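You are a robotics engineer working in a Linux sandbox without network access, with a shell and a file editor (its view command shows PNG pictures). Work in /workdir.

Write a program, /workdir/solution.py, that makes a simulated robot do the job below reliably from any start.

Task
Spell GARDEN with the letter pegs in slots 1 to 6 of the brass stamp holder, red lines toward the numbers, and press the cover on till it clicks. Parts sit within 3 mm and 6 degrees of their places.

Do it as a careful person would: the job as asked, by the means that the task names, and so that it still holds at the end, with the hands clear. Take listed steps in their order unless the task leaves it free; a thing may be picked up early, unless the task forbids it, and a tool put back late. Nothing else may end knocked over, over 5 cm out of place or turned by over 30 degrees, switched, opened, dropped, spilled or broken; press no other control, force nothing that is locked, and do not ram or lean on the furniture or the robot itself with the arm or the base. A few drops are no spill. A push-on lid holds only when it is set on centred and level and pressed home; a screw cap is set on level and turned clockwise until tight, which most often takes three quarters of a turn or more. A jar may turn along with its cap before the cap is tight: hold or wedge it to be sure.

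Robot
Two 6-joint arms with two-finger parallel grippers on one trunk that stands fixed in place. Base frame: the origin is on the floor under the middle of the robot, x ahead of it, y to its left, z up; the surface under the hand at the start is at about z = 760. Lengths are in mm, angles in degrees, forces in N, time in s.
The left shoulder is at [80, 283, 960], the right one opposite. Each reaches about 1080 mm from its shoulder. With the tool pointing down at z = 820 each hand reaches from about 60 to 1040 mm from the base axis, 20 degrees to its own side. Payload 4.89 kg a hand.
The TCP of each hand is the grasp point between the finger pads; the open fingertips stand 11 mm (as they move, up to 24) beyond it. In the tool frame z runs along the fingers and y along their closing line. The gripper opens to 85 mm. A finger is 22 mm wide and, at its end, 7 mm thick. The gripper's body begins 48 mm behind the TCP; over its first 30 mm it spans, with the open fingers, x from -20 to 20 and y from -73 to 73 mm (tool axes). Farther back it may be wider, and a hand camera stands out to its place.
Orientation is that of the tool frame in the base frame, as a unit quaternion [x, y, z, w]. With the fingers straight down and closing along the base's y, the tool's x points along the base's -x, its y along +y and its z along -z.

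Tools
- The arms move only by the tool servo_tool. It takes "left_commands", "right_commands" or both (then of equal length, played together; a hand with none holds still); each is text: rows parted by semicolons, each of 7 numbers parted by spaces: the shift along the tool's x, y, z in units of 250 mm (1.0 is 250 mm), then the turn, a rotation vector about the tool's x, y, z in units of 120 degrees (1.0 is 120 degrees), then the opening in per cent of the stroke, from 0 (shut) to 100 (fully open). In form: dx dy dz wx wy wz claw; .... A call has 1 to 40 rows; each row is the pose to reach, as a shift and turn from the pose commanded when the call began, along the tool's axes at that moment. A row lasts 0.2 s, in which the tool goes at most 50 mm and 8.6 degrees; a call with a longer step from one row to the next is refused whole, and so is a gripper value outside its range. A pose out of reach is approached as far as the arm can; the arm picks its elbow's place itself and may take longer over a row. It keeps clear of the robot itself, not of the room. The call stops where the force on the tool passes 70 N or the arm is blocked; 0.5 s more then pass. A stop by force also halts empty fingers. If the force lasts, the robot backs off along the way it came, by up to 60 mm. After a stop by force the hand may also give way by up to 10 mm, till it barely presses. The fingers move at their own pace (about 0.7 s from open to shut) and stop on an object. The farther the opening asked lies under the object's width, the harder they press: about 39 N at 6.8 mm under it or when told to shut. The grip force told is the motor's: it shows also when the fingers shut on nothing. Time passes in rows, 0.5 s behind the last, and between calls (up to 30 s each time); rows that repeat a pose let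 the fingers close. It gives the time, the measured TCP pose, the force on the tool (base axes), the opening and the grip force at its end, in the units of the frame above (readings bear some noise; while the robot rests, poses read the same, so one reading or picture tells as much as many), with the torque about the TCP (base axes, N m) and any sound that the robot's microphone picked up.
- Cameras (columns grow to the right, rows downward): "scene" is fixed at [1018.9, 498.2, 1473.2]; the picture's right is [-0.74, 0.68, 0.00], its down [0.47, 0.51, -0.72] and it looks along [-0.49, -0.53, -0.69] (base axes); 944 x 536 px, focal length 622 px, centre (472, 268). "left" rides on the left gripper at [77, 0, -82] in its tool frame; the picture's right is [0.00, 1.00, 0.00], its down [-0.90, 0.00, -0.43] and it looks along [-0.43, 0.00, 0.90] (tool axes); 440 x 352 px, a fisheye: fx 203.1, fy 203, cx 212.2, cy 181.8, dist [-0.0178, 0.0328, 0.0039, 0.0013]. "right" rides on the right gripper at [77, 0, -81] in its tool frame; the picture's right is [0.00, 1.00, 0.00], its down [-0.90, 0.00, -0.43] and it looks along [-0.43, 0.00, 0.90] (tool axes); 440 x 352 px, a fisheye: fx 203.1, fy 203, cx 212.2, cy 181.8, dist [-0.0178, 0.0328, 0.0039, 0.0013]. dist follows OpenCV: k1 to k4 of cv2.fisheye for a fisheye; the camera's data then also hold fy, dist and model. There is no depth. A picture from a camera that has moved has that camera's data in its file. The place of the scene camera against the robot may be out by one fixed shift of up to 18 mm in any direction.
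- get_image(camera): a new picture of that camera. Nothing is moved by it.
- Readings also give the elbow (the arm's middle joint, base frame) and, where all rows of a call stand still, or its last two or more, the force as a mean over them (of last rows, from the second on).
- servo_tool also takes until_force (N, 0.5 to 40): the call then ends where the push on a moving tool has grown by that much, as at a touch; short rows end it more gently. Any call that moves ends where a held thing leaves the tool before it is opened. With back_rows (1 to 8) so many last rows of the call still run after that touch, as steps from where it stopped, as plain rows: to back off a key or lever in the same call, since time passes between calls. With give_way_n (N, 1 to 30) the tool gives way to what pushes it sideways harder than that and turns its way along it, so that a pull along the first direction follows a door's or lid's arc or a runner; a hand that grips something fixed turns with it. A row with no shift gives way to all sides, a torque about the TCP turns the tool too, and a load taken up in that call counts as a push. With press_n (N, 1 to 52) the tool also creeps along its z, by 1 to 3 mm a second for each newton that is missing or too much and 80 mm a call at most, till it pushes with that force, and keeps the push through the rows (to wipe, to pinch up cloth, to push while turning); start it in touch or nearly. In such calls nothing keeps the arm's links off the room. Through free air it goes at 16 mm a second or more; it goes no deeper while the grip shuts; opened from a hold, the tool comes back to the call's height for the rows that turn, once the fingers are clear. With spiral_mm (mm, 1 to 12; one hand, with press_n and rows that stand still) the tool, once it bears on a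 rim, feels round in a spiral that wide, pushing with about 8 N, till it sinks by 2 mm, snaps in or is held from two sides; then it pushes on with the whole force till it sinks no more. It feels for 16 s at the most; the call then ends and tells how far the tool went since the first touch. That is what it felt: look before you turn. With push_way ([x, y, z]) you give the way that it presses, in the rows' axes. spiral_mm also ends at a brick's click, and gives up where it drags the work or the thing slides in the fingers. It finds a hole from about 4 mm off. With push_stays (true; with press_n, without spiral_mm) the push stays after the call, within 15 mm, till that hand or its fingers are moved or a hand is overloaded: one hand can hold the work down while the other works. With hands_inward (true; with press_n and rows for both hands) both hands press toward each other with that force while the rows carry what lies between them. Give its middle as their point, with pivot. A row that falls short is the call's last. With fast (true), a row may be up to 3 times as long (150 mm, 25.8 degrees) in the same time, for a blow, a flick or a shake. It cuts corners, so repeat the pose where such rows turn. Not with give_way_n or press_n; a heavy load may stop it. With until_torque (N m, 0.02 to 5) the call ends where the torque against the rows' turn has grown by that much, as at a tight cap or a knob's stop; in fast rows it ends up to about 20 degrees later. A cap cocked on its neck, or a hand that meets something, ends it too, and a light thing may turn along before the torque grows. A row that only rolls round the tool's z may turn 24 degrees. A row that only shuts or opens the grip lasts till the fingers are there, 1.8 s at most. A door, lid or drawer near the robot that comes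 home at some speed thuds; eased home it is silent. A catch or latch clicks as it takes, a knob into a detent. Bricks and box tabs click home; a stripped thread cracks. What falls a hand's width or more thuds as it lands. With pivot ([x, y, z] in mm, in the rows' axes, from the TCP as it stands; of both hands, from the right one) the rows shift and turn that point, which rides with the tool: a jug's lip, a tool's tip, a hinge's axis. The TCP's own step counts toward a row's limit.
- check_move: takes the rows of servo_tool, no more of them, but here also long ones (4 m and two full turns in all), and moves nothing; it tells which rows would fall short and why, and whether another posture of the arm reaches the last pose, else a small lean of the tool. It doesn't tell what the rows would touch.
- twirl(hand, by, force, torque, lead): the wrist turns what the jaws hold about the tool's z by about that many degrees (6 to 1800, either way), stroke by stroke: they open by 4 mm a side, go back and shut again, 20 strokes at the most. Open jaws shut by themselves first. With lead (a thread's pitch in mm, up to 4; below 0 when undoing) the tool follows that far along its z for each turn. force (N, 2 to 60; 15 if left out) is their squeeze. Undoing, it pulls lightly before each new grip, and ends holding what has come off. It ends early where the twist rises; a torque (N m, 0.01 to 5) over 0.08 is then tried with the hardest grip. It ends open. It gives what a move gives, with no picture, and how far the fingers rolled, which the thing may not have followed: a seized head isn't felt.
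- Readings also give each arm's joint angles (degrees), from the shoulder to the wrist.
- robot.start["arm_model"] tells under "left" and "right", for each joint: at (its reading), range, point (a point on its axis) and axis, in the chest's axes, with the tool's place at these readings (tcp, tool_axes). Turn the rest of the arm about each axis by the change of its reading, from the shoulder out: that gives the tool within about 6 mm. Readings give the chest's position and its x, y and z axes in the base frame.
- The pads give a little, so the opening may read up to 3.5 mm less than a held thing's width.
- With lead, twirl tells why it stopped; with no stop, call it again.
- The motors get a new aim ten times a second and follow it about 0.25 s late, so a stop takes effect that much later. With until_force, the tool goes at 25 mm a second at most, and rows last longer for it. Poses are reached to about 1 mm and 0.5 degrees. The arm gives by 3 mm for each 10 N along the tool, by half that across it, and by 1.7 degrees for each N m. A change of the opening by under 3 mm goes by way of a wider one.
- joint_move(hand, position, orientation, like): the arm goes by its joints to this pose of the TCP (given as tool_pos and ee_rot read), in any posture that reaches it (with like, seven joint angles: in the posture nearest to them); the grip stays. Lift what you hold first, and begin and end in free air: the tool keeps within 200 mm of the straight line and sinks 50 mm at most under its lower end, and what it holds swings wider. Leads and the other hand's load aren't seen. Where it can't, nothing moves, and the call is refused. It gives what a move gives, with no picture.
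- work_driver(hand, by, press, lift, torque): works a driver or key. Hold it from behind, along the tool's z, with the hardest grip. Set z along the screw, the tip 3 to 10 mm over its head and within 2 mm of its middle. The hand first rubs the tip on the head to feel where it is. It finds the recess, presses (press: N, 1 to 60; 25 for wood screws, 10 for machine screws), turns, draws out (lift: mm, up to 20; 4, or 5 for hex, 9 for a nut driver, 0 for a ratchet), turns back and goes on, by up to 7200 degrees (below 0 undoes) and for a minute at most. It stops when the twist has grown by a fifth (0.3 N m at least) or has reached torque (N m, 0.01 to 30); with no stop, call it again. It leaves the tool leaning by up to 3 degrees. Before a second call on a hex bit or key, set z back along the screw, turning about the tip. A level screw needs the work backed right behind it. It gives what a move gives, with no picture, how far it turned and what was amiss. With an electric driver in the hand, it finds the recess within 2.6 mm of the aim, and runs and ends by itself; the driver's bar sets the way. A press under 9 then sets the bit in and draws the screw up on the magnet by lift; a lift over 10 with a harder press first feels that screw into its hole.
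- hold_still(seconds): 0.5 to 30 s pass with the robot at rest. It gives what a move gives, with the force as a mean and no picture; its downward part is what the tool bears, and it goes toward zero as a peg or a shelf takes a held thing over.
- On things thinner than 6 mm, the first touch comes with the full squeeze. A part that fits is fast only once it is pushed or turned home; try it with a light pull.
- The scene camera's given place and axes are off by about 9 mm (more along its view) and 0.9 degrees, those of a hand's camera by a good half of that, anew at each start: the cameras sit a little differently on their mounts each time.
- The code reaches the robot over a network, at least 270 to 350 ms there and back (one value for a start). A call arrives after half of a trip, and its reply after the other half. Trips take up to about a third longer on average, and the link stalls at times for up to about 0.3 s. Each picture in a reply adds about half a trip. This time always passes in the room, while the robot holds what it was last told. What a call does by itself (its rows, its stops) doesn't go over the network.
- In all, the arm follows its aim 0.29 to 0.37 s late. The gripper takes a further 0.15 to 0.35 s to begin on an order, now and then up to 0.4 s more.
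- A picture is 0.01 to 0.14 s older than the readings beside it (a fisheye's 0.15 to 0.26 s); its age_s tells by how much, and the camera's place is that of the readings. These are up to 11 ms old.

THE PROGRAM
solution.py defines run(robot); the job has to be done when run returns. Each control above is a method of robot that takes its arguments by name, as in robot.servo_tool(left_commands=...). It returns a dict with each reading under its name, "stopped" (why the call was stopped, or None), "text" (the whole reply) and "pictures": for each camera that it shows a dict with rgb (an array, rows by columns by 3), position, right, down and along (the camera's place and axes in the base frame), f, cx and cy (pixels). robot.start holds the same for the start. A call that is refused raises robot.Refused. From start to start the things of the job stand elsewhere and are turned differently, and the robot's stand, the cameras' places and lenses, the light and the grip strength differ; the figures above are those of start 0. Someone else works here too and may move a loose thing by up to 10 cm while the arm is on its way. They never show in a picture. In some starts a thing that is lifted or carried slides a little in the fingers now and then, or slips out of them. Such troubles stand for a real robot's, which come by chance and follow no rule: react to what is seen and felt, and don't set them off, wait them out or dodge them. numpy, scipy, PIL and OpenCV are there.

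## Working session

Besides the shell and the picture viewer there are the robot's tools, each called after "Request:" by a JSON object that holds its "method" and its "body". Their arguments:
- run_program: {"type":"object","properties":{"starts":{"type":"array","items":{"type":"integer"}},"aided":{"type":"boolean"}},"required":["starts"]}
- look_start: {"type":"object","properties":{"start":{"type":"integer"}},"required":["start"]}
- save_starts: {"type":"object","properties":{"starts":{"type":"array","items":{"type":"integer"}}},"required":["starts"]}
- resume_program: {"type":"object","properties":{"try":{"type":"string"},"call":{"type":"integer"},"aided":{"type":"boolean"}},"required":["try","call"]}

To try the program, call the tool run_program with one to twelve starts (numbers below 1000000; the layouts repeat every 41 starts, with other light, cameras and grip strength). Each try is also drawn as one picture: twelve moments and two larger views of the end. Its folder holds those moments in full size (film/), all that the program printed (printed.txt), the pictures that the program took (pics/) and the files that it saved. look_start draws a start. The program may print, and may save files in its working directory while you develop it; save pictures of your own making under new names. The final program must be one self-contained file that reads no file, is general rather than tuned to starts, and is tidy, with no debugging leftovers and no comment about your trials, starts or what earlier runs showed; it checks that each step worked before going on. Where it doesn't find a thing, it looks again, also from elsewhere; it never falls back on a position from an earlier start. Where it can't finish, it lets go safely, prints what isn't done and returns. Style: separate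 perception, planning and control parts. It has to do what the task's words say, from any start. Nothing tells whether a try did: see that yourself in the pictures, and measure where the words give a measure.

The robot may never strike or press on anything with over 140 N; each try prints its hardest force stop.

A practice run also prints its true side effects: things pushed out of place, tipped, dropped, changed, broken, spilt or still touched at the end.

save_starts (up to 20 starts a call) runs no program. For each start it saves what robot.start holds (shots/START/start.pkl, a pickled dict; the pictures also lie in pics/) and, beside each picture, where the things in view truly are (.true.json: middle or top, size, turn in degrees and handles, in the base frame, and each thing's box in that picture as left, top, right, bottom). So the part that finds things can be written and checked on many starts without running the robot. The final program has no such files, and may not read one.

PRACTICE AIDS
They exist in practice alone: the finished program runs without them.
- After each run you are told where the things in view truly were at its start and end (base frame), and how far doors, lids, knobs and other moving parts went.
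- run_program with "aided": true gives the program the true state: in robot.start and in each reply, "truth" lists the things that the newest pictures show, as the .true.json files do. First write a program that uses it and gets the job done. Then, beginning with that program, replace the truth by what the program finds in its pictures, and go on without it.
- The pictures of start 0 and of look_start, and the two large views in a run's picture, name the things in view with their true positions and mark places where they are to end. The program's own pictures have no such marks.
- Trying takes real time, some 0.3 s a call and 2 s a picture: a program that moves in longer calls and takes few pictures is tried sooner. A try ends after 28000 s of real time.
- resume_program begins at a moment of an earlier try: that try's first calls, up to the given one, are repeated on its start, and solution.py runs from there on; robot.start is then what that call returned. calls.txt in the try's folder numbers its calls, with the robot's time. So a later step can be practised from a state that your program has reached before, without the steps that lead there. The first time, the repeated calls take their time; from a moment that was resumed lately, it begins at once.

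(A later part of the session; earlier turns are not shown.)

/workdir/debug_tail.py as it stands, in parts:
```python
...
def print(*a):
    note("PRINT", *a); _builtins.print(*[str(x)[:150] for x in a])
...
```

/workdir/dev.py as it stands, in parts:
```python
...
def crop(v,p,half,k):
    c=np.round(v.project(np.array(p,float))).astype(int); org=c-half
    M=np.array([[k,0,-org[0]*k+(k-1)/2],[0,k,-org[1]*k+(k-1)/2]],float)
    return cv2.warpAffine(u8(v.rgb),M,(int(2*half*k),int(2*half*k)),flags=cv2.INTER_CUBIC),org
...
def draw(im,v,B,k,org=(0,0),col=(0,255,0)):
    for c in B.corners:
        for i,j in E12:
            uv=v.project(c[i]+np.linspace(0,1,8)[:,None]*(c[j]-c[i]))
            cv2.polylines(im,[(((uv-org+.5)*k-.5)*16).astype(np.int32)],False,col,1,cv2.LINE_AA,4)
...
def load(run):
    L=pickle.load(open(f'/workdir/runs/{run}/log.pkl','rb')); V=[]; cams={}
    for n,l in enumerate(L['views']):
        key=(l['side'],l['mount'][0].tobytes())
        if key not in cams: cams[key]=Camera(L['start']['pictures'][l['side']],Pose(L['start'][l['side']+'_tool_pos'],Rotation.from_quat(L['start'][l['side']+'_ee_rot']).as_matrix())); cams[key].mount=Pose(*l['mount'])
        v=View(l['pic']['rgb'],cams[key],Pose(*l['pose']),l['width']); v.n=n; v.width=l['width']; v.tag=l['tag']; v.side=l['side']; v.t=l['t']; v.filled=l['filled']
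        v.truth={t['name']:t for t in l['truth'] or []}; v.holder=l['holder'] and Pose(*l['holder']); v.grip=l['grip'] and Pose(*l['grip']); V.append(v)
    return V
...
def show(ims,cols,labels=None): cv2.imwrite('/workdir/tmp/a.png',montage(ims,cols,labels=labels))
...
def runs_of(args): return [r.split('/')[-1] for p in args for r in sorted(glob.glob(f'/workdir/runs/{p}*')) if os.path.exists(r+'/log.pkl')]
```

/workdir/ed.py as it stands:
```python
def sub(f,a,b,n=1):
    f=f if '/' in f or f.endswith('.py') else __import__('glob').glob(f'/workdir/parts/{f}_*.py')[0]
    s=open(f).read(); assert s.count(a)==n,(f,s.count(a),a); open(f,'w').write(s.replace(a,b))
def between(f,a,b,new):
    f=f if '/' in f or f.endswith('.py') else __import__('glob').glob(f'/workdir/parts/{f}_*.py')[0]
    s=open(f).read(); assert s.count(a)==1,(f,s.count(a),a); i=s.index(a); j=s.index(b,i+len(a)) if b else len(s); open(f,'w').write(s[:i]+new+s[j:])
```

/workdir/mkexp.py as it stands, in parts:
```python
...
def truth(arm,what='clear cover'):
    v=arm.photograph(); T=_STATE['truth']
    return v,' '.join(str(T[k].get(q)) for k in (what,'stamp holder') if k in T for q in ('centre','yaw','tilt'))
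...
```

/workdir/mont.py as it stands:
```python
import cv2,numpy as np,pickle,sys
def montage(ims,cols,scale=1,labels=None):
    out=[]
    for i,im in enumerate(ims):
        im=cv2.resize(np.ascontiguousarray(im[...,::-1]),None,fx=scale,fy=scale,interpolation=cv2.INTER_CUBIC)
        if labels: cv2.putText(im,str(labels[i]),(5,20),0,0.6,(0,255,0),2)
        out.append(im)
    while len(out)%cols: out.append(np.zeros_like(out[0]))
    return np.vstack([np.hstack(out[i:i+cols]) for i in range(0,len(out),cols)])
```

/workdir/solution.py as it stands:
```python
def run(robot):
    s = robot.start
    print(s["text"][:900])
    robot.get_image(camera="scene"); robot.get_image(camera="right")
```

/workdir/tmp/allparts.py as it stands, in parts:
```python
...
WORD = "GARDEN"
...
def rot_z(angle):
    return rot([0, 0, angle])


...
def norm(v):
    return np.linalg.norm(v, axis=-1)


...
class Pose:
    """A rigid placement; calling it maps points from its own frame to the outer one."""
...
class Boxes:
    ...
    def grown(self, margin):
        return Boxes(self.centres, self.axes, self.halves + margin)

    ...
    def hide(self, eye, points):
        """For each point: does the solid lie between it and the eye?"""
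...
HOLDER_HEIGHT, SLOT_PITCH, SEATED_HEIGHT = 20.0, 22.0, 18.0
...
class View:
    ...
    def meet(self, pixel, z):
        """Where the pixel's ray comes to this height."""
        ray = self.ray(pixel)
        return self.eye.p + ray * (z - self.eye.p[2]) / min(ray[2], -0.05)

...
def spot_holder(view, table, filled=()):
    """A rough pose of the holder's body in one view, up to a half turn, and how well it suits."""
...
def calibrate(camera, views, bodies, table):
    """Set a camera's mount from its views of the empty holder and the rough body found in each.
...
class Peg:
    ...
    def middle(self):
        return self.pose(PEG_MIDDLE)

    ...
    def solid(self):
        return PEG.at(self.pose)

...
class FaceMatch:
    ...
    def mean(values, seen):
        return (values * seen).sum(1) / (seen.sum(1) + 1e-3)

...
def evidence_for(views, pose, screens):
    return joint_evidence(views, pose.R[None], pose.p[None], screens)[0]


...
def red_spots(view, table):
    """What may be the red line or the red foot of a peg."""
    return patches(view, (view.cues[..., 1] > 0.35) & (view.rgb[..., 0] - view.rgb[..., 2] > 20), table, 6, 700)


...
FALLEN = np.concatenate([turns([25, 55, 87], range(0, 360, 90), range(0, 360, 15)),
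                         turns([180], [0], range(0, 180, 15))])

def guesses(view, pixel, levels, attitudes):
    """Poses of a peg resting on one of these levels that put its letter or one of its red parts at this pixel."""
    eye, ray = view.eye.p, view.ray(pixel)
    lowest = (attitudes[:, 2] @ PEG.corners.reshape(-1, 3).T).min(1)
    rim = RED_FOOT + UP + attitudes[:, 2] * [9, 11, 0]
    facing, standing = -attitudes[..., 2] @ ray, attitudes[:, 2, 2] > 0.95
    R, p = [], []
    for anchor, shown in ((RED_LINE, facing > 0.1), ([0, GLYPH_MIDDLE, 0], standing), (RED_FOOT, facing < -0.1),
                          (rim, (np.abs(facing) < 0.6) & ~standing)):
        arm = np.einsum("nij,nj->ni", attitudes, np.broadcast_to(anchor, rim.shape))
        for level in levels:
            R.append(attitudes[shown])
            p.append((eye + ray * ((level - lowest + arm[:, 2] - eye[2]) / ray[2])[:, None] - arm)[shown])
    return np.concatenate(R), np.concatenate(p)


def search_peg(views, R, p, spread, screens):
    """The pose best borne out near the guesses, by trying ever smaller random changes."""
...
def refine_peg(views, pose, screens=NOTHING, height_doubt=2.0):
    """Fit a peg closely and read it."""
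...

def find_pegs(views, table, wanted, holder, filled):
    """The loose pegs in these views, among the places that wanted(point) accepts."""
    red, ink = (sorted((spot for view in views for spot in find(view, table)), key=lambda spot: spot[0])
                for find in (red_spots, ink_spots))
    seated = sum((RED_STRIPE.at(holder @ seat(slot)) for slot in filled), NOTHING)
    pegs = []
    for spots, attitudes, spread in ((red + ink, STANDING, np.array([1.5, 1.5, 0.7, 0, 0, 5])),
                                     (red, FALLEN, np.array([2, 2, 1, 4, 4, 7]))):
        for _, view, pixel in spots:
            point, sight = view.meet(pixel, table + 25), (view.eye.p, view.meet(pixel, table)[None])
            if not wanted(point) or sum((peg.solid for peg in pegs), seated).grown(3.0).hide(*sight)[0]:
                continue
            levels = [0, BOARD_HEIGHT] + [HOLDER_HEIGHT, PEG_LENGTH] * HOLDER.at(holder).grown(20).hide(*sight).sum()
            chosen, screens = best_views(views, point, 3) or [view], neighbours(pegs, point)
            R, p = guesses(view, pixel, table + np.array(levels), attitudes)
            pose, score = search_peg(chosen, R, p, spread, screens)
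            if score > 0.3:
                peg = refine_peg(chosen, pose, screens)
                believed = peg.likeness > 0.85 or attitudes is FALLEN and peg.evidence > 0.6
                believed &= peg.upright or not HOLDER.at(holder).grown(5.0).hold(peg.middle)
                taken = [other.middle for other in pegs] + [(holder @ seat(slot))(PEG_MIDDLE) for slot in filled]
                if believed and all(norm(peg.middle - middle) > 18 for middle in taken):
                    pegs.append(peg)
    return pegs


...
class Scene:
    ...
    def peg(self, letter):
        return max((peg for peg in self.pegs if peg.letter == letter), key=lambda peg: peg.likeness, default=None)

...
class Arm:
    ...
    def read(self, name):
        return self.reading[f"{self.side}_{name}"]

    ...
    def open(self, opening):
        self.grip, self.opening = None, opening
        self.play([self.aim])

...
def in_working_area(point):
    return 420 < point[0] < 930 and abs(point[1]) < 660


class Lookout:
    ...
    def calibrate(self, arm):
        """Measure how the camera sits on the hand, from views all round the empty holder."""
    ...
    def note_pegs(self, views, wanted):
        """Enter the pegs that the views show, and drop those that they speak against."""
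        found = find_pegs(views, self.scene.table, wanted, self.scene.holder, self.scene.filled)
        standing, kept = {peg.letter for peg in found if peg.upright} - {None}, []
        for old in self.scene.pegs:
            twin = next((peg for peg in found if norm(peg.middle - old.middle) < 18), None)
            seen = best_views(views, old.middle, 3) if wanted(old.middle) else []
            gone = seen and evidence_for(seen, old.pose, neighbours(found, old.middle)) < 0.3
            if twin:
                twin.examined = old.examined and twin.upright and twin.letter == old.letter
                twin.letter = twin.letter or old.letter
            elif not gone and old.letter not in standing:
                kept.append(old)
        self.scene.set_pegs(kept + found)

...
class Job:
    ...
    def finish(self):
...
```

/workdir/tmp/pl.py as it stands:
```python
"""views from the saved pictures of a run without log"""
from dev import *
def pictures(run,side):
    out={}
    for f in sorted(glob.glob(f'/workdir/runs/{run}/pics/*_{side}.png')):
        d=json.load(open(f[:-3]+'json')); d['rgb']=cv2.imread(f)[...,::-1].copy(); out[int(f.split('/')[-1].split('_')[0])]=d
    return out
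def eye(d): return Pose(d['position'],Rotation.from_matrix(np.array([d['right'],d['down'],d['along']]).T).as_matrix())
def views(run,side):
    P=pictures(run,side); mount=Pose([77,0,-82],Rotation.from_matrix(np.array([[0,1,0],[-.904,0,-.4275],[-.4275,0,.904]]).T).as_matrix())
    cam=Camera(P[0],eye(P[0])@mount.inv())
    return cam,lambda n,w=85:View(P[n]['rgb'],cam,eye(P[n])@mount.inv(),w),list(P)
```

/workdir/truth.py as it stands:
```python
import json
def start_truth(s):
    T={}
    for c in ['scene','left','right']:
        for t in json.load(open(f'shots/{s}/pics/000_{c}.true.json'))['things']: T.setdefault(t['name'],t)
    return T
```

View /workdir/tmp/a.png

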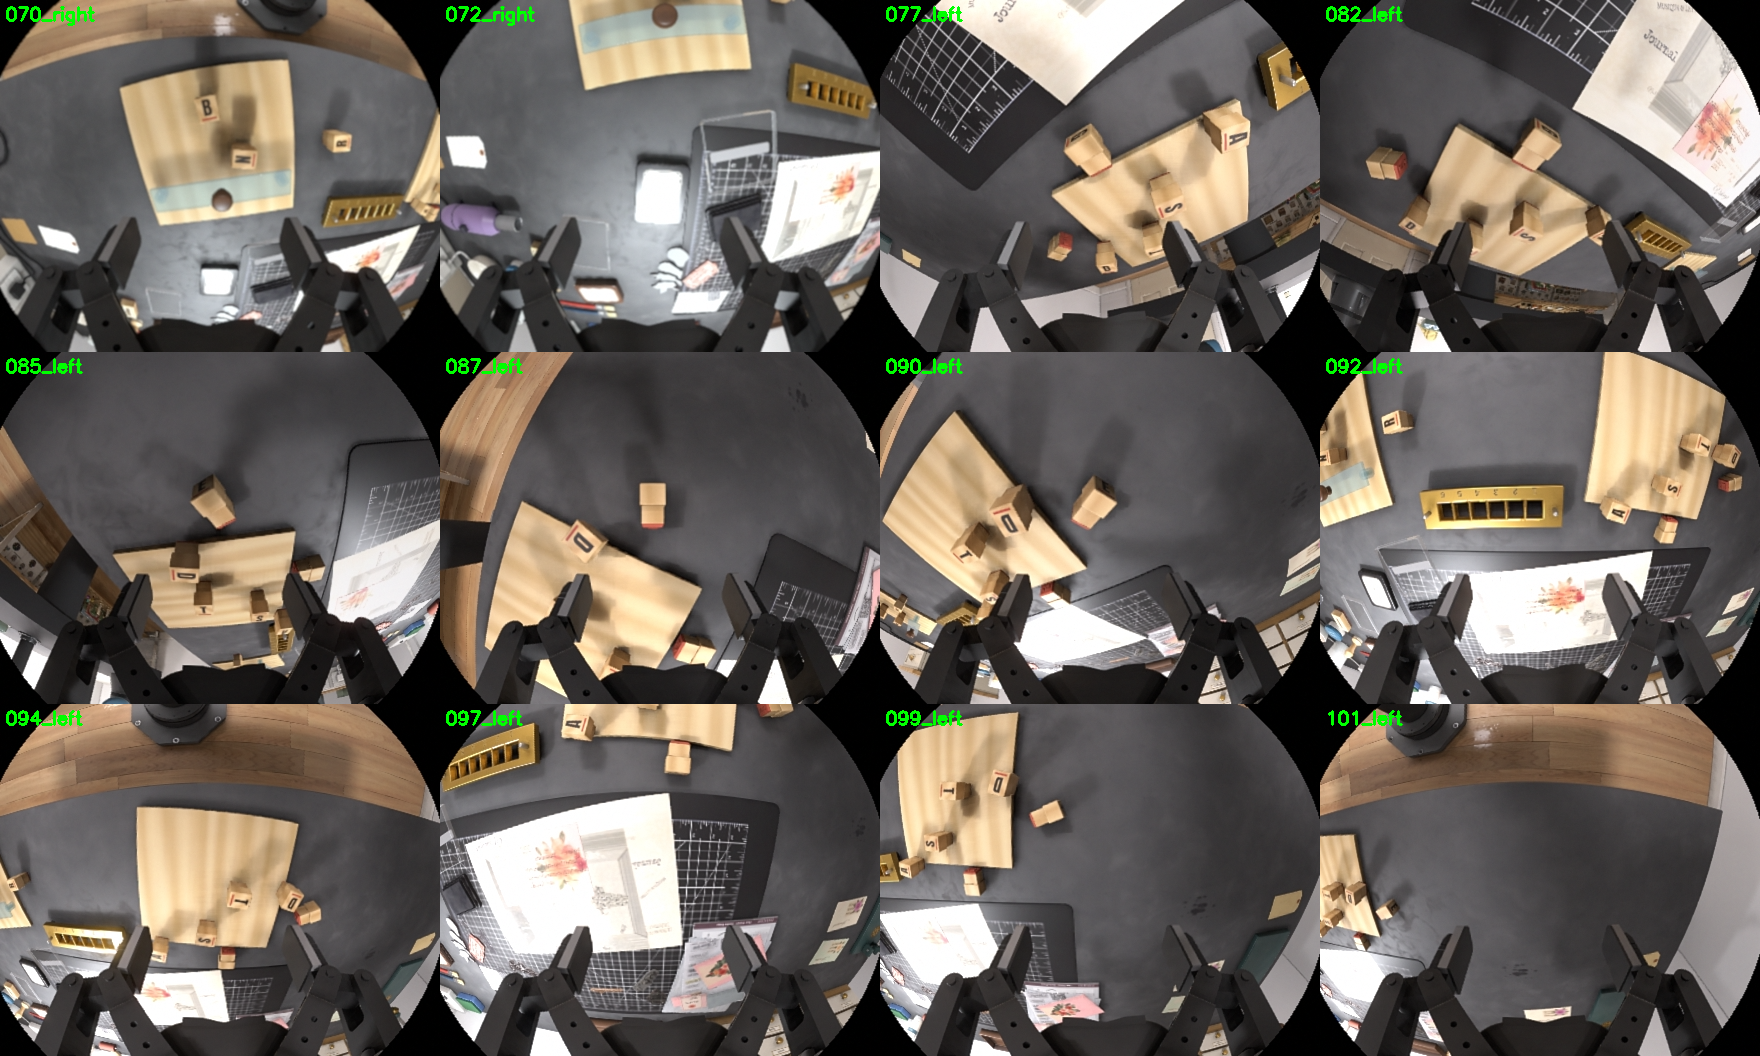

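```bash
cd /workdir; cat > tmp/q6.py <<'EOF'
from pl import *
cam,V,ns=views('051_start3013','left')
vs=[V(n) for n in (6,9,11,14,16,19,22)]
bodies=[spot_holder(v,760)[0] for v in vs]
holder,share=calibrate(cam,vs,bodies,760)
table=holder.p[2]-HOLDER_HEIGHT
mid=np.array([730,178,770.])
print(ns[:30])
over=[V(n) for n in ns[8:14]]
pegs=find_pegs(over,table,lambda p:norm((p-mid)[:2])<75,holder,())
for p in pegs: print(p.letter,p.middle.round(),'%.2f %.2f'%(p.likeness,p.evidence),p.pose.R.T.round(2))
g=min(pegs,key=lambda p:norm(p.middle-mid))
views_=[V(n) for n in (77,82)]
for v in views_: print([(v.meet(s[2],table+25).round(),s[2].round()) for s in red_spots(v,table) if norm((v.meet(s[2],table+25)-mid)[:2])<50], evidence_for([v],g.pose,NOTHING))
ims=[]
for roll in (0,90):
    pose=g.pose@Pose(R=rot_z(roll)); 
    pose,score=search_peg(views_,pose.R[None],pose.p[None],np.array([2,2,1,4,4,7]),NOTHING)
    p=refine_peg(views_,pose)
    print(roll,score,p.letter,p.middle.round(),'%.2f %.2f'%(p.likeness,p.evidence),p.pose.R.T.round(2))
    for v in views_:
        im,org=crop(v,p.middle,30,7); draw(im,v,p.solid,7,org); ims.append(im)
show(ims,4)
EOF
PYTHONPATH=.:tmp:$PYTHONPATH python tmp/q6.py
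```

```text
[0, 4, 6, 9, 11, 14, 16, 19, 22, 26, 29, 31, 34, 36, 39, 41, 77, 82, 85, 87, 90, 92, 94, 97, 99, 1005, 1007, 1009, 1015, 1017]
S [663. 144. 786.] 0.96 1.36 [[-0.99  0.17  0.  ]
 [-0.17 -0.99  0.  ]
 [ 0.    0.    1.  ]]
None [730. 175. 772.] 0.00 1.34 [[ 0.01  0.2   0.98]
 [-0.08 -0.98  0.2 ]
 [ 1.   -0.08  0.01]]
[(array([717., 176., 784.]), array([221., 171.]))] 0.37025977487076983
[(array([717., 180., 784.]), array([202., 165.]))] 0.6492445661268054
0 1.1973401807225748 G [730. 177. 772.] 0.92 1.15 [[ 0.01  0.02  1.  ]
 [-0.06 -1.    0.02]
 [ 1.   -0.06 -0.01]]
90 -0.42458592394570943 None [730. 176. 773.] 0.11 -0.12 [[ 0.11  0.97 -0.2 ]
 [ 0.06  0.19  0.98]
 [ 0.99 -0.12 -0.03]]
```

```bash
cd /workdir; cat > tmp/e3.py <<'EOF'
from ed import *
sub('e','''def guesses(view, pixel, levels, attitudes):
    """Poses of a peg resting on one of these levels that put its letter or one of its red parts at this pixel."""
''','''def guesses(view, pixel, levels, attitudes, earlier):
    """Earlier poses, and those of a peg on one of these levels that put its letter or a red part at this pixel."""
''')
sub('e','''    R, p = [], []
    for anchor''','''    R = [[pose.R, pose.R @ rot_z(90)] for pose in earlier]
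    p = [[pose.p, pose.p] for pose in earlier]
    for anchor''')
sub('e','''def find_pegs(views, table, wanted, holder, filled):
    """The loose pegs in these views, among the places that wanted(point) accepts."""
''','''def find_pegs(views, table, wanted, holder, filled, known=()):
    """The loose pegs in these views, among the places that wanted(point) accepts; known ones serve as guesses."""
''')
sub('e','''            R, p = guesses(view, pixel, table + np.array(levels), attitudes)
''','''            earlier = [peg.pose for peg in known
                       if attitudes is FALLEN and not peg.upright and peg.solid.grown(5.0).hide(*sight)[0]]
            R, p = guesses(view, pixel, table + np.array(levels), attitudes, earlier)
''')
sub('h','self.scene.holder, self.scene.filled)\n        standing','self.scene.holder, self.scene.filled, self.scene.pegs)\n        standing')
EOF
PYTHONPATH=.:tmp:$PYTHONPATH python tmp/e3.py
cat >> tmp/q6.py <<'EOF'
for p in find_pegs(views_,table,lambda p:norm((p-mid)[:2])<75,holder,(),pegs): print('seeded',p.letter,p.middle.round(),'%.2f %.2f'%(p.likeness,p.evidence))
EOF
PYTHONPATH=.:tmp:$PYTHONPATH python tmp/q6.py | tail -2
python - <<'EOF'
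from dev import *
for run in ('031_start111','032_start123','047_start135','030_start80'):
    V=load(run); print(run,len(V),sum(bool(v.truth) for v in V)); 
print([(v.n,v.tag) for v in V][:60])
EOF
```

```text
 [ 0.99 -0.12 -0.03]]
seeded None [730. 176. 771.] 0.90 1.15
031_start111 58 58
032_start123 296 296
047_start135 63 63
030_start80 71 71
[(0, 'persist/first_survey/calibrate/find_holder/overviews/look'), (1, 'run/do/persist/first_survey/calibrate/look'), (2, 'run/do/persist/first_survey/calibrate/look'), (3, 'run/do/persist/first_survey/calibrate/look'), (4, 'run/do/persist/first_survey/calibrate/look'), (5, 'run/do/persist/first_survey/calibrate/look'), (6, 'run/do/persist/first_survey/calibrate/look'), (7, 'run/do/persist/first_survey/calibrate/look'), (8, 'run/do/persist/first_survey/overviews/look'), (9, 'run/do/persist/first_survey/overviews/look'), (10, 'run/do/persist/first_survey/overviews/look'), (11, 'run/do/persist/first_survey/overviews/look'), (12, 'run/do/persist/first_survey/overviews/look'), (13, 'run/do/persist/first_survey/overviews/look'), (14, 'run/do/persist/first_survey/calibrate/look'), (15, 'run/do/persist/first_survey/calibrate/look'), (16, 'run/do/persist/first_survey/calibrate/look'), (17, 'run/do/persist/first_survey/calibrate/look'), (18, 'run/do/persist/first_survey/calibrate/look'), (19, 'run/do/persist/first_survey/calibrate/look'), (20, 'run/do/persist/first_survey/calibrate/look'), (21, 'run/do/persist/first_survey/overviews/look'), (22, 'run/do/persist/first_survey/overviews/look'), (23, 'run/do/persist/first_survey/overviews/look'), (24, 'run/do/persist/first_survey/overviews/look'), (25, 'run/do/persist/set_letter/fetch/pick_peg'), (26, 'persist/set_letter/insert/fit_in/sight/measure_load'), (27, 'persist/set_letter/insert/fit_in/sight/measure_load'),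 (28, 'run/do/persist/set_letter/insert/check_seated'), (29, 'run/do/persist/set_letter/fetch/pick_peg'), (30, 'persist/set_letter/insert/fit_in/sight/measure_load'), (31, 'persist/set_letter/insert/fit_in/sight/measure_load'), (32, 'run/do/persist/set_letter/insert/check_seated'), (33, 'persist/set_letter/fetch/candidate/examine/look'), (34, 'persist/set_letter/fetch/candidate/examine/look'), (35, 'persist/set_letter/fetch/candidate/examine/look'), (36, 'persist/set_letter/fetch/candidate/examine/look'), (37, 'persist/set_letter/fetch/candidate/examine/look'), (38, 'persist/set_letter/fetch/candidate/examine/look'), (39, 'run/do/persist/set_letter/fetch/pick_peg'), (40, 'persist/set_letter/fetch/candidate/examine/look'), (41, 'persist/set_letter/fetch/candidate/examine/look'), (42, 'run/do/persist/set_letter/fetch/pick_peg'), (43, 'persist/set_letter/fetch/candidate/examine/look'), (44, 'persist/set_letter/fetch/candidate/examine/look'), (45, 'persist/set_letter/fetch/candidate/examine/look'), (46, 'run/do/persist/set_letter/fetch/pick_peg'), (47, 'persist/set_letter/insert/fit_in/sight/measure_load'), (48, 'persist/set_letter/insert/fit_in/sight/measure_load'), (49, 'run/do/persist/set_letter/insert/check_seated'), (50, 'run/do/persist/set_letter/fetch/pick_peg'), (51, 'persist/set_letter/insert/fit_in/sight/measure_load'), (52, 'persist/set_letter/insert/fit_in/sight/measure_load'), (53, 'run/do/persist/set_letter/insert/check_seated'), (54, 'run/do/persist/set_letter/fetch/pick_peg'), (55, 'persist/set_letter/insert/fit_in/sight/measure_load'), (56, 'persist/set_letter/insert/fit_in/sight/measure_load'), (57, 'run/do/persist/set_letter/insert/check_seated'), (58, 'run/do/persist/set_letter/fetch/pick_peg'), (59, 'run/do/persist/set_letter/fetch/pick_peg')]
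```

```bash
cd /workdir; cat > tmp/reg.py <<'EOF'
import sys,glob,importlib.util
from dev import *
import allparts as new
open('/workdir/tmp/oldparts.py','w').write(''.join(open(f).read() for f in sorted(glob.glob('/workdir/tmp/parts_050/[a-y]_*.py'))))
import oldparts as old
def groups(V):
    first=[v for v in V if v.tag.endswith('first_survey/overviews/look')]
    yield 'first',first,in_working_area
    cur=[]
    def aim(v): return v.meet((v.camera.centre[0],v.camera.centre[1]-30),772)
    out=[]
    for v in V:
        kind='examine' if v.tag.endswith('examine/look') else 'around' if v.tag.endswith('search_around/overviews/look') else None
        if cur and (kind!=cur[0].kind or len(cur)==3 or kind=='examine' and norm(aim(v)-aim(cur[0]))>45): out.append(cur); cur=[]
        v.kind=kind
        if kind: cur.append(v)
    for g in out[:14]:
        c=np.mean([aim(v) for v in g],0); r=75 if g[0].kind=='examine' else 170
        yield g[0].kind,g,(lambda p,c=c,r=r:in_working_area(p) and norm((p-c)[:2])<r)
for run in runs_of(sys.argv[1:]):
    V=load(run)
    if not V[0].truth: continue
    known=[]; line=run+':'
    for kind,g,wanted in groups(V):
        last=g[-1]; table=last.holder.p[2]-HOLDER_HEIGHT
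        T={}
        for v in g: T.update({k[7].upper():np.array(t['centre']) for k,t in v.truth.items() if ' peg' in k})
        for i in last.filled: T.pop(WORD[i],None)
        res=[]
        for mod,extra in ((old,()),(new,(known,))):
            t=time.process_time(); P=mod.find_pegs(g,table,wanted,last.holder,last.filled,*extra); t=time.process_time()-t
            desc=[]
            for L,c in sorted(T.items()):
                m=[p for p in P if norm(p.middle-c)<12]
                if m: desc.append('' if m[0].letter==L else f'{L}?' if not m[0].letter else f'{L}!{m[0].letter}')
                elif wanted(c) and wanted(c+[15,0,0]) and wanted(c-[15,0,0]) and wanted(c+[0,15,0]) and wanted(c-[0,15,0]): desc.append(f'-{L}')
            desc+=[f'+({p.middle[0]:.0f},{p.middle[1]:.0f};{p.evidence:.2f})' for p in P if all(norm(p.middle-c)>=12 for c in T.values())]
            res.append((' '.join(d for d in desc if d),t))
        known=[k for k in known if all(norm(k.middle-p.middle)>18 for p in P)]+P
        if kind=='first': line+=f' first[{res[0][0]}|{res[1][0]}] {res[0][1]:.0f}/{res[1][1]:.0f}s'
        elif res[0][0] or res[1][0]: line+=f' {kind[0]}{g[0].n}[{res[0][0]}|{res[1][0]}]'
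    print(line,flush=True)
EOF
export PYTHONPATH=.:tmp:$PYTHONPATH OMP_NUM_THREADS=1 OPENBLAS_NUM_THREADS=1
(timeout 560 python tmp/reg.py 047 > tmp/r1.txt 2>&1 & sleep 5; timeout 550 python tmp/reg.py 032 > tmp/r2.txt 2>&1; wait); cat tmp/r1.txt tmp/r2.txt
```

```text
047_start135: first[G?|G?] 14/15s e25[G?|G?]
047_start136: first[A? E? +(635,63;0.68)|A? E? +(635,63;0.68) +(646,67;0.95)] 9/10s
047_start137: first[E? G?|E? G?] 7/9s e25[G?|G?]
047_start138: first[N? R? +(616,1;0.63)|N? R? +(616,1;0.63)] 13/16s e33[N? R?|N? R?] e36[R?|] e40[R?|R?] e59[N?|N?]
047_start139: first[D? N? +(950,649;0.81)|D? N? +(950,649;0.81)] 11/13s e54[D?|D?]
047_start140: first[R?|R?] 6/7s e42[R?|R?] e45[R?|R?]
047_start141: first[R?|R?] 7/8s e38[R?|R?]
047_start142: first[G? +(708,-75;0.61)|G? +(708,-75;0.61)] 11/11s e28[G?|G?] e32[G?|G?]
047_start143: first[E? G?|E? G?] 8/8s e26[-G|G?] e42[G?|G?] e49[G?|G?] e52[-G|G?] e69[E?|E?]
047_start144: first[A? G? R?|A? G? R?] 8/9s e41[R?|R?] e44[R?|R?]
047_start145: first[A? D? N? +(641,-52;0.78) +(689,-96;0.60) +(654,-68;0.79)|A? D? N? +(641,-52;0.78) +(703,-113;0.53)] 8/9s e40[D?|D?]
047_start146: first[N?|N?] 7/7s
032_start123: first[A? G? R? +(645,-31;0.73)|A? G? R? +(645,-31;0.73)] 12/13s e38[G?|G?] e45[R?|R?] a63[R?|R?] e66[R!N|R?] e79[R!N|R!N]
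032_start124: first[|] 10/11s
032_start125: first[E?|E?] 13/14s a34[R? +(656,66;0.74)|R? +(656,66;0.74)] e37[R?|R?]
032_start126: first[N? R? +(634,25;0.69) +(614,15;0.76) +(628,44;0.79) +(623,102;0.65)|N? R? +(634,25;0.69) +(623,102;0.65)] 13/15s e33[N?|N?] e36[R?|R?] e45[N? R?|N? R?] e47[N?|N?] e51[R?|R?] e54[R?|]
032_start127: first[N? +(643,-63;0.66)|N? +(643,-63;0.66)] 8/10s
032_start128: first[D?|D?] 8/10s
032_start129: first[G? R?|G? R?] 10/9s e25[R?|R?]
032_start130: first[+(710,-42;0.74)|+(710,-42;0.74)] 9/10s
032_start131: first[D? N?|D? N?] 6/7s
032_start132: first[|] 8/9s
032_start133: first[E? N? R? +(951,602;0.78)|E? N? R? +(951,602;0.78)] 8/9s e38[R?|R?]
032_start134: first[+(645,37;0.79)|+(645,37;0.79)] 7/8s
```

```bash
cd /workdir; cat mkexp.py explib.py build.sh; diff -r parts tmp/parts_050 | head -120; sed -n 190,205p runs/051_start3013/calls.txt
```

```text
"""mkexp.py RUN VIEW_N body.py : solution.py that restores the job's state at that logged view and runs body(job, arm)"""
import sys,pickle,base64,os,subprocess
import numpy as np
run,n,body=sys.argv[1],int(sys.argv[2]),sys.argv[3]
L=pickle.load(open(f'runs/{run}/log.pkl','rb')); st=dict(L['start'])
st['pictures']={s:{**{k:v for k,v in p.items() if k!='rgb'},'shape':p['rgb'].shape} for s,p in st['pictures'].items() if s!='scene'}; st.pop('truth',None)
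v=L['views'][n]; mounts={w['side']:w['mount'] for w in L['views'][:n+1]}
def plain(x):
    if isinstance(x,dict): return {k:plain(y) for k,y in x.items()}
    if isinstance(x,(list,tuple)): return [plain(y) for y in x]
    return x.tolist() if isinstance(x,(np.ndarray,np.generic)) else x
S=plain(dict(start=st,mounts=mounts,side=v['side'],holder=v['holder'],grip=v['grip'],width=v['width'],filled=v['filled']))
subprocess.run(['./build.sh'])
open('solution.py','a').write('''
_S=%r
def _exp(robot):
    now=robot.start; st=_S['start']
    for p in st['pictures'].values(): p['rgb']=np.zeros(p['shape'],np.uint8)
    robot.start=st; job=Job(robot); sc=job.scene
    r=robot.hold_still(seconds=0.5)
    for a in job.arms:
        a.reading=r; a.aim=a.pose; a.camera.mount=Pose(*_S['mounts'][a.side])
        if a.side!=_S['side']: job.arms.parked.add(a)
    sc.holder=Pose(*_S['holder']); sc.table=sc.holder.p[2]-HOLDER_HEIGHT; sc.filled=tuple(_S['filled']); arm=job.arms[_S['side']]
    if _S['grip']:
        arm.grip=Grip(COVER if _S['grip'][0][2]>20 and len(sc.filled)==6 else PEG,Pose(*_S['grip']),_S['width']); arm.opening=arm.grip.width-12
    body(job,arm)
def truth(arm,what='clear cover'):
    v=arm.photograph(); T=_STATE['truth']
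    return v,' '.join(str(T[k].get(q)) for k in (what,'stamp holder') if k in T for q in ('centre','yaw','tilt'))
_run=_exp
'''%S+open(body).read())
import numpy as np, pickle, time, os
from scipy.spatial.transform import Rotation as Rot, Slerp
DOWN=np.array([[-1,0,0],[0,1,0],[0,0,-1.]])
def rz(a): return Rot.from_euler('z',a,degrees=True).as_matrix()
def ry(a): return Rot.from_euler('y',a,degrees=True).as_matrix()
def rx(a): return Rot.from_euler('x',a,degrees=True).as_matrix()
CAMP=np.array([77,0,-81.5]); 
class Arm:
    def __init__(s,robot,side):
        s.robot=robot; s.side=side; s.last=robot.start; s.open=100
        s.p,s.R=s.meas()
    def meas(s):
        return np.array(s.last[s.side+'_tool_pos'],float),Rot.from_quat(s.last[s.side+'_ee_rot']).as_matrix()
    def go(s,p=None,R=None,open=None,step=45,astep=8,hold=0,**kw):
        p=s.p if p is None else np.array(p,float); R=s.R if R is None else R
        if open is not None: s.open=open
        d=s.R.T@(p-s.p); w=Rot.from_matrix(s.R.T@R).as_rotvec(degrees=True)
        n=int(max(1,np.ceil(np.linalg.norm(d)/step),np.ceil(np.linalg.norm(w)/astep)))
        rows=[np.r_[d*k/n/250,w*k/n/120,s.open] for k in list(range(1,n+1))+[n]*hold]
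        t=time.time()
        r=s.robot.servo_tool(**{s.side+'_commands':'; '.join(' '.join(f'{v:.6f}' for v in row) for row in rows)},**kw)
        s.last=r; s.p,s.R=p,R
        pm,Rm=s.meas()
        print(s.side,'n',n,'t',r['time'],'err',np.round(pm-p,2),np.round(Rot.from_matrix(Rm@R.T).as_rotvec(degrees=True),2),'F',r[s.side+'_contact_force'],'w',r[s.side+'_grip_width'],r[s.side+'_finger_force'],'stop',r['stopped'],'pics',list(r.get('pictures',{})),'real %.1f'%(time.time()-t))
        if r['stopped']: s.p,s.R=pm,Rm; print(r['text'])
        return r
LOG=[]
def snap(robot,arm,tag=''):
    r=robot.get_image(camera=arm.side)
    LOG.append(dict(tag=tag,side=arm.side,pic=r['pictures'][arm.side],pose=arm.meas(),truth=r.get('truth'),width=arm.last[arm.side+'_grip_width']))
    pickle.dump(LOG,open('log.pkl','wb'))
    return r
def look(arm,target,dist,yaw=0,pitch=0):
    R=rz(yaw)@ry(pitch)@DOWN
    al=R@np.array([-0.43,0,0.903])
    cam=np.array(target)-al*dist
    return arm.go(cam-R@CAMP,R,hold=2)
#!/bin/bash
# build.sh [final]
cd /workdir; cat parts/[a-y]_*.py > solution.py; [ "$1" = final ] || cat debug_tail.py >> solution.py; python -m py_compile solution.py && wc -l solution.py
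diff -r parts/e_pegs.py tmp/parts_050/e_pegs.py
134,135c134,135
< def peg_evidence(view, R, p, screens):
<     """How well a view bears out each of many peg poses (above zero for, below against), and its say in that."""
---
> def peg_evidence(view, R, p):
>     """How well a view bears out each of many peg poses: above zero for, below zero against."""
140,142d139
<     def placed(points):
<         return np.float32(points) @ R.transpose(0, 2, 1) + p[:, None]
< 
144c141
<         pixels = view.project(placed(points))
---
>         pixels = view.project(np.float32(points) @ R.transpose(0, 2, 1) + p[:, None])
146,147c143
<         hidden = solid.hide(eye[:, None], points) | screens.hide(view.eye.p, placed(points))
<         return pixels, cues, (cues[..., 3] > 0.9) & ~hidden
---
>         return pixels, cues, (cues[..., 3] > 0.9) & ~solid.hide(eye[:, None], points)
169,179c165
<     unscreened = 1 - screens.hide(view.eye.p, placed(solid.corners.reshape(-1, 3))).mean(1)
<     return np.maximum(3 * edges + 2 * wood + 0.5 * rim + 1.5 * foot + 2 * face, -0.5), unscreened ** 4
< 
< 
< def joint_evidence(views, R, p, screens):
<     evidence, say = np.swapaxes([peg_evidence(view, R, p, screens) for view in views], 0, 1)
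<     return (evidence * say).sum(0) / np.maximum(say.sum(0), 0.5)
< 
< 
< def evidence_for(views, pose, screens):
<     return joint_evidence(views, pose.R[None], pose.p[None], screens)[0]
---
>     return 3 * edges + 2 * wood + 0.5 * rim + 1.5 * foot + 2 * face
182,184c168,169
< def neighbours(pegs, point):
<     """Those pegs that are near enough to a point to screen a peg there."""
<     return sum((peg.solid for peg in pegs if norm((peg.middle - point)[:2]) < 75), NOTHING)
---
> def evidence_for(views, pose):
>     return np.mean([max(peg_evidence(view, pose.R[None], pose.p[None])[0], -0.5) for view in views])
219,220c204,205
< def guesses(view, pixel, levels, attitudes, earlier):
<     """Earlier poses, and those of a peg on one of these levels that put its letter or a red part at this pixel."""
---
> def guesses(view, pixel, levels, attitudes):
>     """Poses of a peg resting on one of these levels that put its letter or one of its red parts at this pixel."""
225,226c210
<     R = [[pose.R, pose.R @ rot_z(90)] for pose in earlier]
<     p = [[pose.p, pose.p] for pose in earlier]
---
>     R, p = [], []
236c220
< def search_peg(views, R, p, spread, screens):
---
> def search_peg(views, R, p, spread):
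241c225
<         score = np.r_[score, joint_evidence(views, R, p, screens)]
---
>         score = np.r_[score, np.mean([np.maximum(peg_evidence(view, R, p), -0.5) for view in views], 0)]
263c247
<     return Peg(pose, *read_letter(views, pose, screens), evidence_for(views, pose, screens))
---
>     return Peg(pose, *read_letter(views, pose, screens), evidence_for(views, pose))
266,267c250,251
< def find_pegs(views, table, wanted, holder, filled, known=()):
<     """The loose pegs in these views, among the places that wanted(point) accepts; known ones serve as guesses."""
---
> def find_pegs(views, table, wanted, holder, filled):
>     """The loose pegs in these views, among the places that wanted(point) accepts."""
279,283c263,264
<             chosen, screens = best_views(views, point, 3) or [view], neighbours(pegs, point)
<             earlier = [peg.pose for peg in known
<                        if attitudes is FALLEN and not peg.upright and peg.solid.grown(5.0).hide(*sight)[0]]
<             R, p = guesses(view, pixel, table + np.array(levels), attitudes, earlier)
<             pose, score = search_peg(chosen, R, p, spread, screens)
---
>             chosen = best_views(views, point, 3) or [view]
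>             pose, score = search_peg(chosen, *guesses(view, pixel, table + np.array(levels), attitudes), spread)
285c266
<                 peg = refine_peg(chosen, pose, screens)
---
>                 peg = refine_peg(chosen, pose)
303c284
<     evidence = evidence_for([view], pose, screens)
---
>     evidence = evidence_for([view], pose)
diff -r parts/h_job.py tmp/parts_050/h_job.py
146c146
<         found = find_pegs(views, self.scene.table, wanted, self.scene.holder, self.scene.filled, self.scene.pegs)
---
>         found = find_pegs(views, self.scene.table, wanted, self.scene.holder, self.scene.filled)
150,151c150
<             seen = best_views(views, old.middle, 3) if wanted(old.middle) else []
<             gone = seen and evidence_for(seen, old.pose, neighbours(found, old.middle)) < 0.3
---
>             seen = best_views(views, old.middle, 2)
155c154
<             elif not gone and old.letter not in standing:
---
>             elif not (old.letter in standing or wanted(old.middle) and seen and evidence_for(seen, old.pose) < 0.3):
190 523.4 s get_image
191 528.2 s servo_tool
192 528.6 s get_image
193 534.5 s servo_tool
194 534.9 s get_image
195 539.6 s servo_tool
196 541.3 s servo_tool
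197 546.0 s servo_tool
198 547.7 s servo_tool
199 550.7 s servo_tool
200 551.0 s get_image
201 553.3 s servo_tool
202 553.7 s get_image
203 556.0 s servo_tool
204 556.3 s get_image
205 563.9 s servo_tool
```

Request:
{"method": "save_starts", "body": {"starts": [3013]}}

```text
shots/3013: start.pkl, pics/000_scene.true.json, pics/000_right.true.json, pics/000_left.true.json
```

```bash
cd /workdir; cat > mkres.py <<'EOF'
"""mkres.py START: logger build that can be resumed in the middle of any try of that start (the job begins afresh)"""
import sys,pickle,subprocess,numpy as np
st=dict(pickle.load(open(f'shots/{sys.argv[1]}/start.pkl','rb')))
st['pictures']={s:{**{k:v for k,v in p.items() if k!='rgb'},'shape':p['rgb'].shape} for s,p in st['pictures'].items() if s!='scene'}; st.pop('truth',None)
def plain(x):
    if isinstance(x,dict): return {k:plain(y) for k,y in x.items()}
    if isinstance(x,(list,tuple)): return [plain(y) for y in x]
    return x.tolist() if isinstance(x,(np.ndarray,np.generic)) else x
subprocess.run(['./build.sh'])
open('solution.py','a').write('''
_S=%r
def _exp(robot):
    for p in _S['pictures'].values(): p['rgb']=np.zeros(p['shape'],np.uint8)
    robot.start=_S; job=Job(robot)
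    r=robot.hold_still(seconds=0.5)
    for a in job.arms: a.reading=r; a.aim=a.pose
    try: job.do()
    finally: job.finish()
_run=_exp
'''%plain(st))
EOF
python mkres.py 3013
```

```text
2111 solution.py
```

Request:
{"method": "resume_program", "body": {"try": "051_start3013", "call": 199, "aided": true}}

```text
start 3013: the program ran to its end; ended at 1180 s after 254 calls; force stops 0; side effects: none; picture: runs/054_start3013/film.png
truly, at the start (base frame, mm): stamp holder middle [700.0, -75.0, 777.0], turned -89.0 degrees; letter g peg middle [730.0, 178.0, 770.0], turned 176.0 degrees; letter a peg middle [696.0, 74.0, 786.0], turned 165.0 degrees; letter r peg middle [585.0, -182.0, 778.0], turned -173.0 degrees; letter d peg middle [605.0, 252.0, 786.0], turned -111.0 degrees; letter e peg middle [645.0, 296.0, 773.0], turned 20.0 degrees; letter n peg middle [607.0, -305.0, 786.0], turned 177.0 degrees; clear cover middle [654.0, -328.0, 793.0], turned -81.0 degrees; letter t peg middle [603.0, 184.0, 786.0], turned -11.0 degrees; letter b peg middle [555.0, -343.0, 786.0], turned 102.0 degrees; letter s peg middle [662.0, 145.0, 786.0], turned 170.0 degrees; first letter board middle [605.0, 152.0, 764.0], turned -95.0 degrees; second letter board middle [610.0, -335.0, 764.0], turned -81.0 degrees; square acrylic block middle [802.0, -222.0, 770.0], turned -77.0 degrees; long lettering stamp middle [802.0, -222.0, 764.0], turned 103.0 degrees; ink pad lid middle [864.0, -328.0, 766.0], turned -4.0 degrees
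truly, at the end (base frame, mm): stamp holder middle [700.0, -75.0, 777.0], turned -89.0 degrees; letter g peg middle [702.0, -20.0, 779.0], turned -89.0 degrees; letter a peg middle [703.0, -42.0, 779.0], turned -89.0 degrees; letter r peg middle [702.0, -64.0, 779.0], turned -89.0 degrees; letter d peg middle [703.0, -86.0, 779.0], turned -89.0 degrees; letter e peg middle [703.0, -108.0, 779.0], turned -89.0 degrees; letter n peg middle [703.0, -130.0, 779.0], turned -89.0 degrees; clear cover middle [703.0, -75.0, 805.0], turned -89.0 degrees; letter b peg middle [555.0, -343.0, 786.0], turned 102.0 degrees; second letter board middle [610.0, -335.0, 764.0], turned -81.0 degrees; letter t peg middle [601.0, 186.0, 786.0], turned -18.0 degrees; first letter board middle [605.0, 152.0, 764.0], turned -95.0 degrees
set_letter: the peg is not where it was
set_letter: the left hand lost what it held
GARDEN is set and the cover has clicked on.
```

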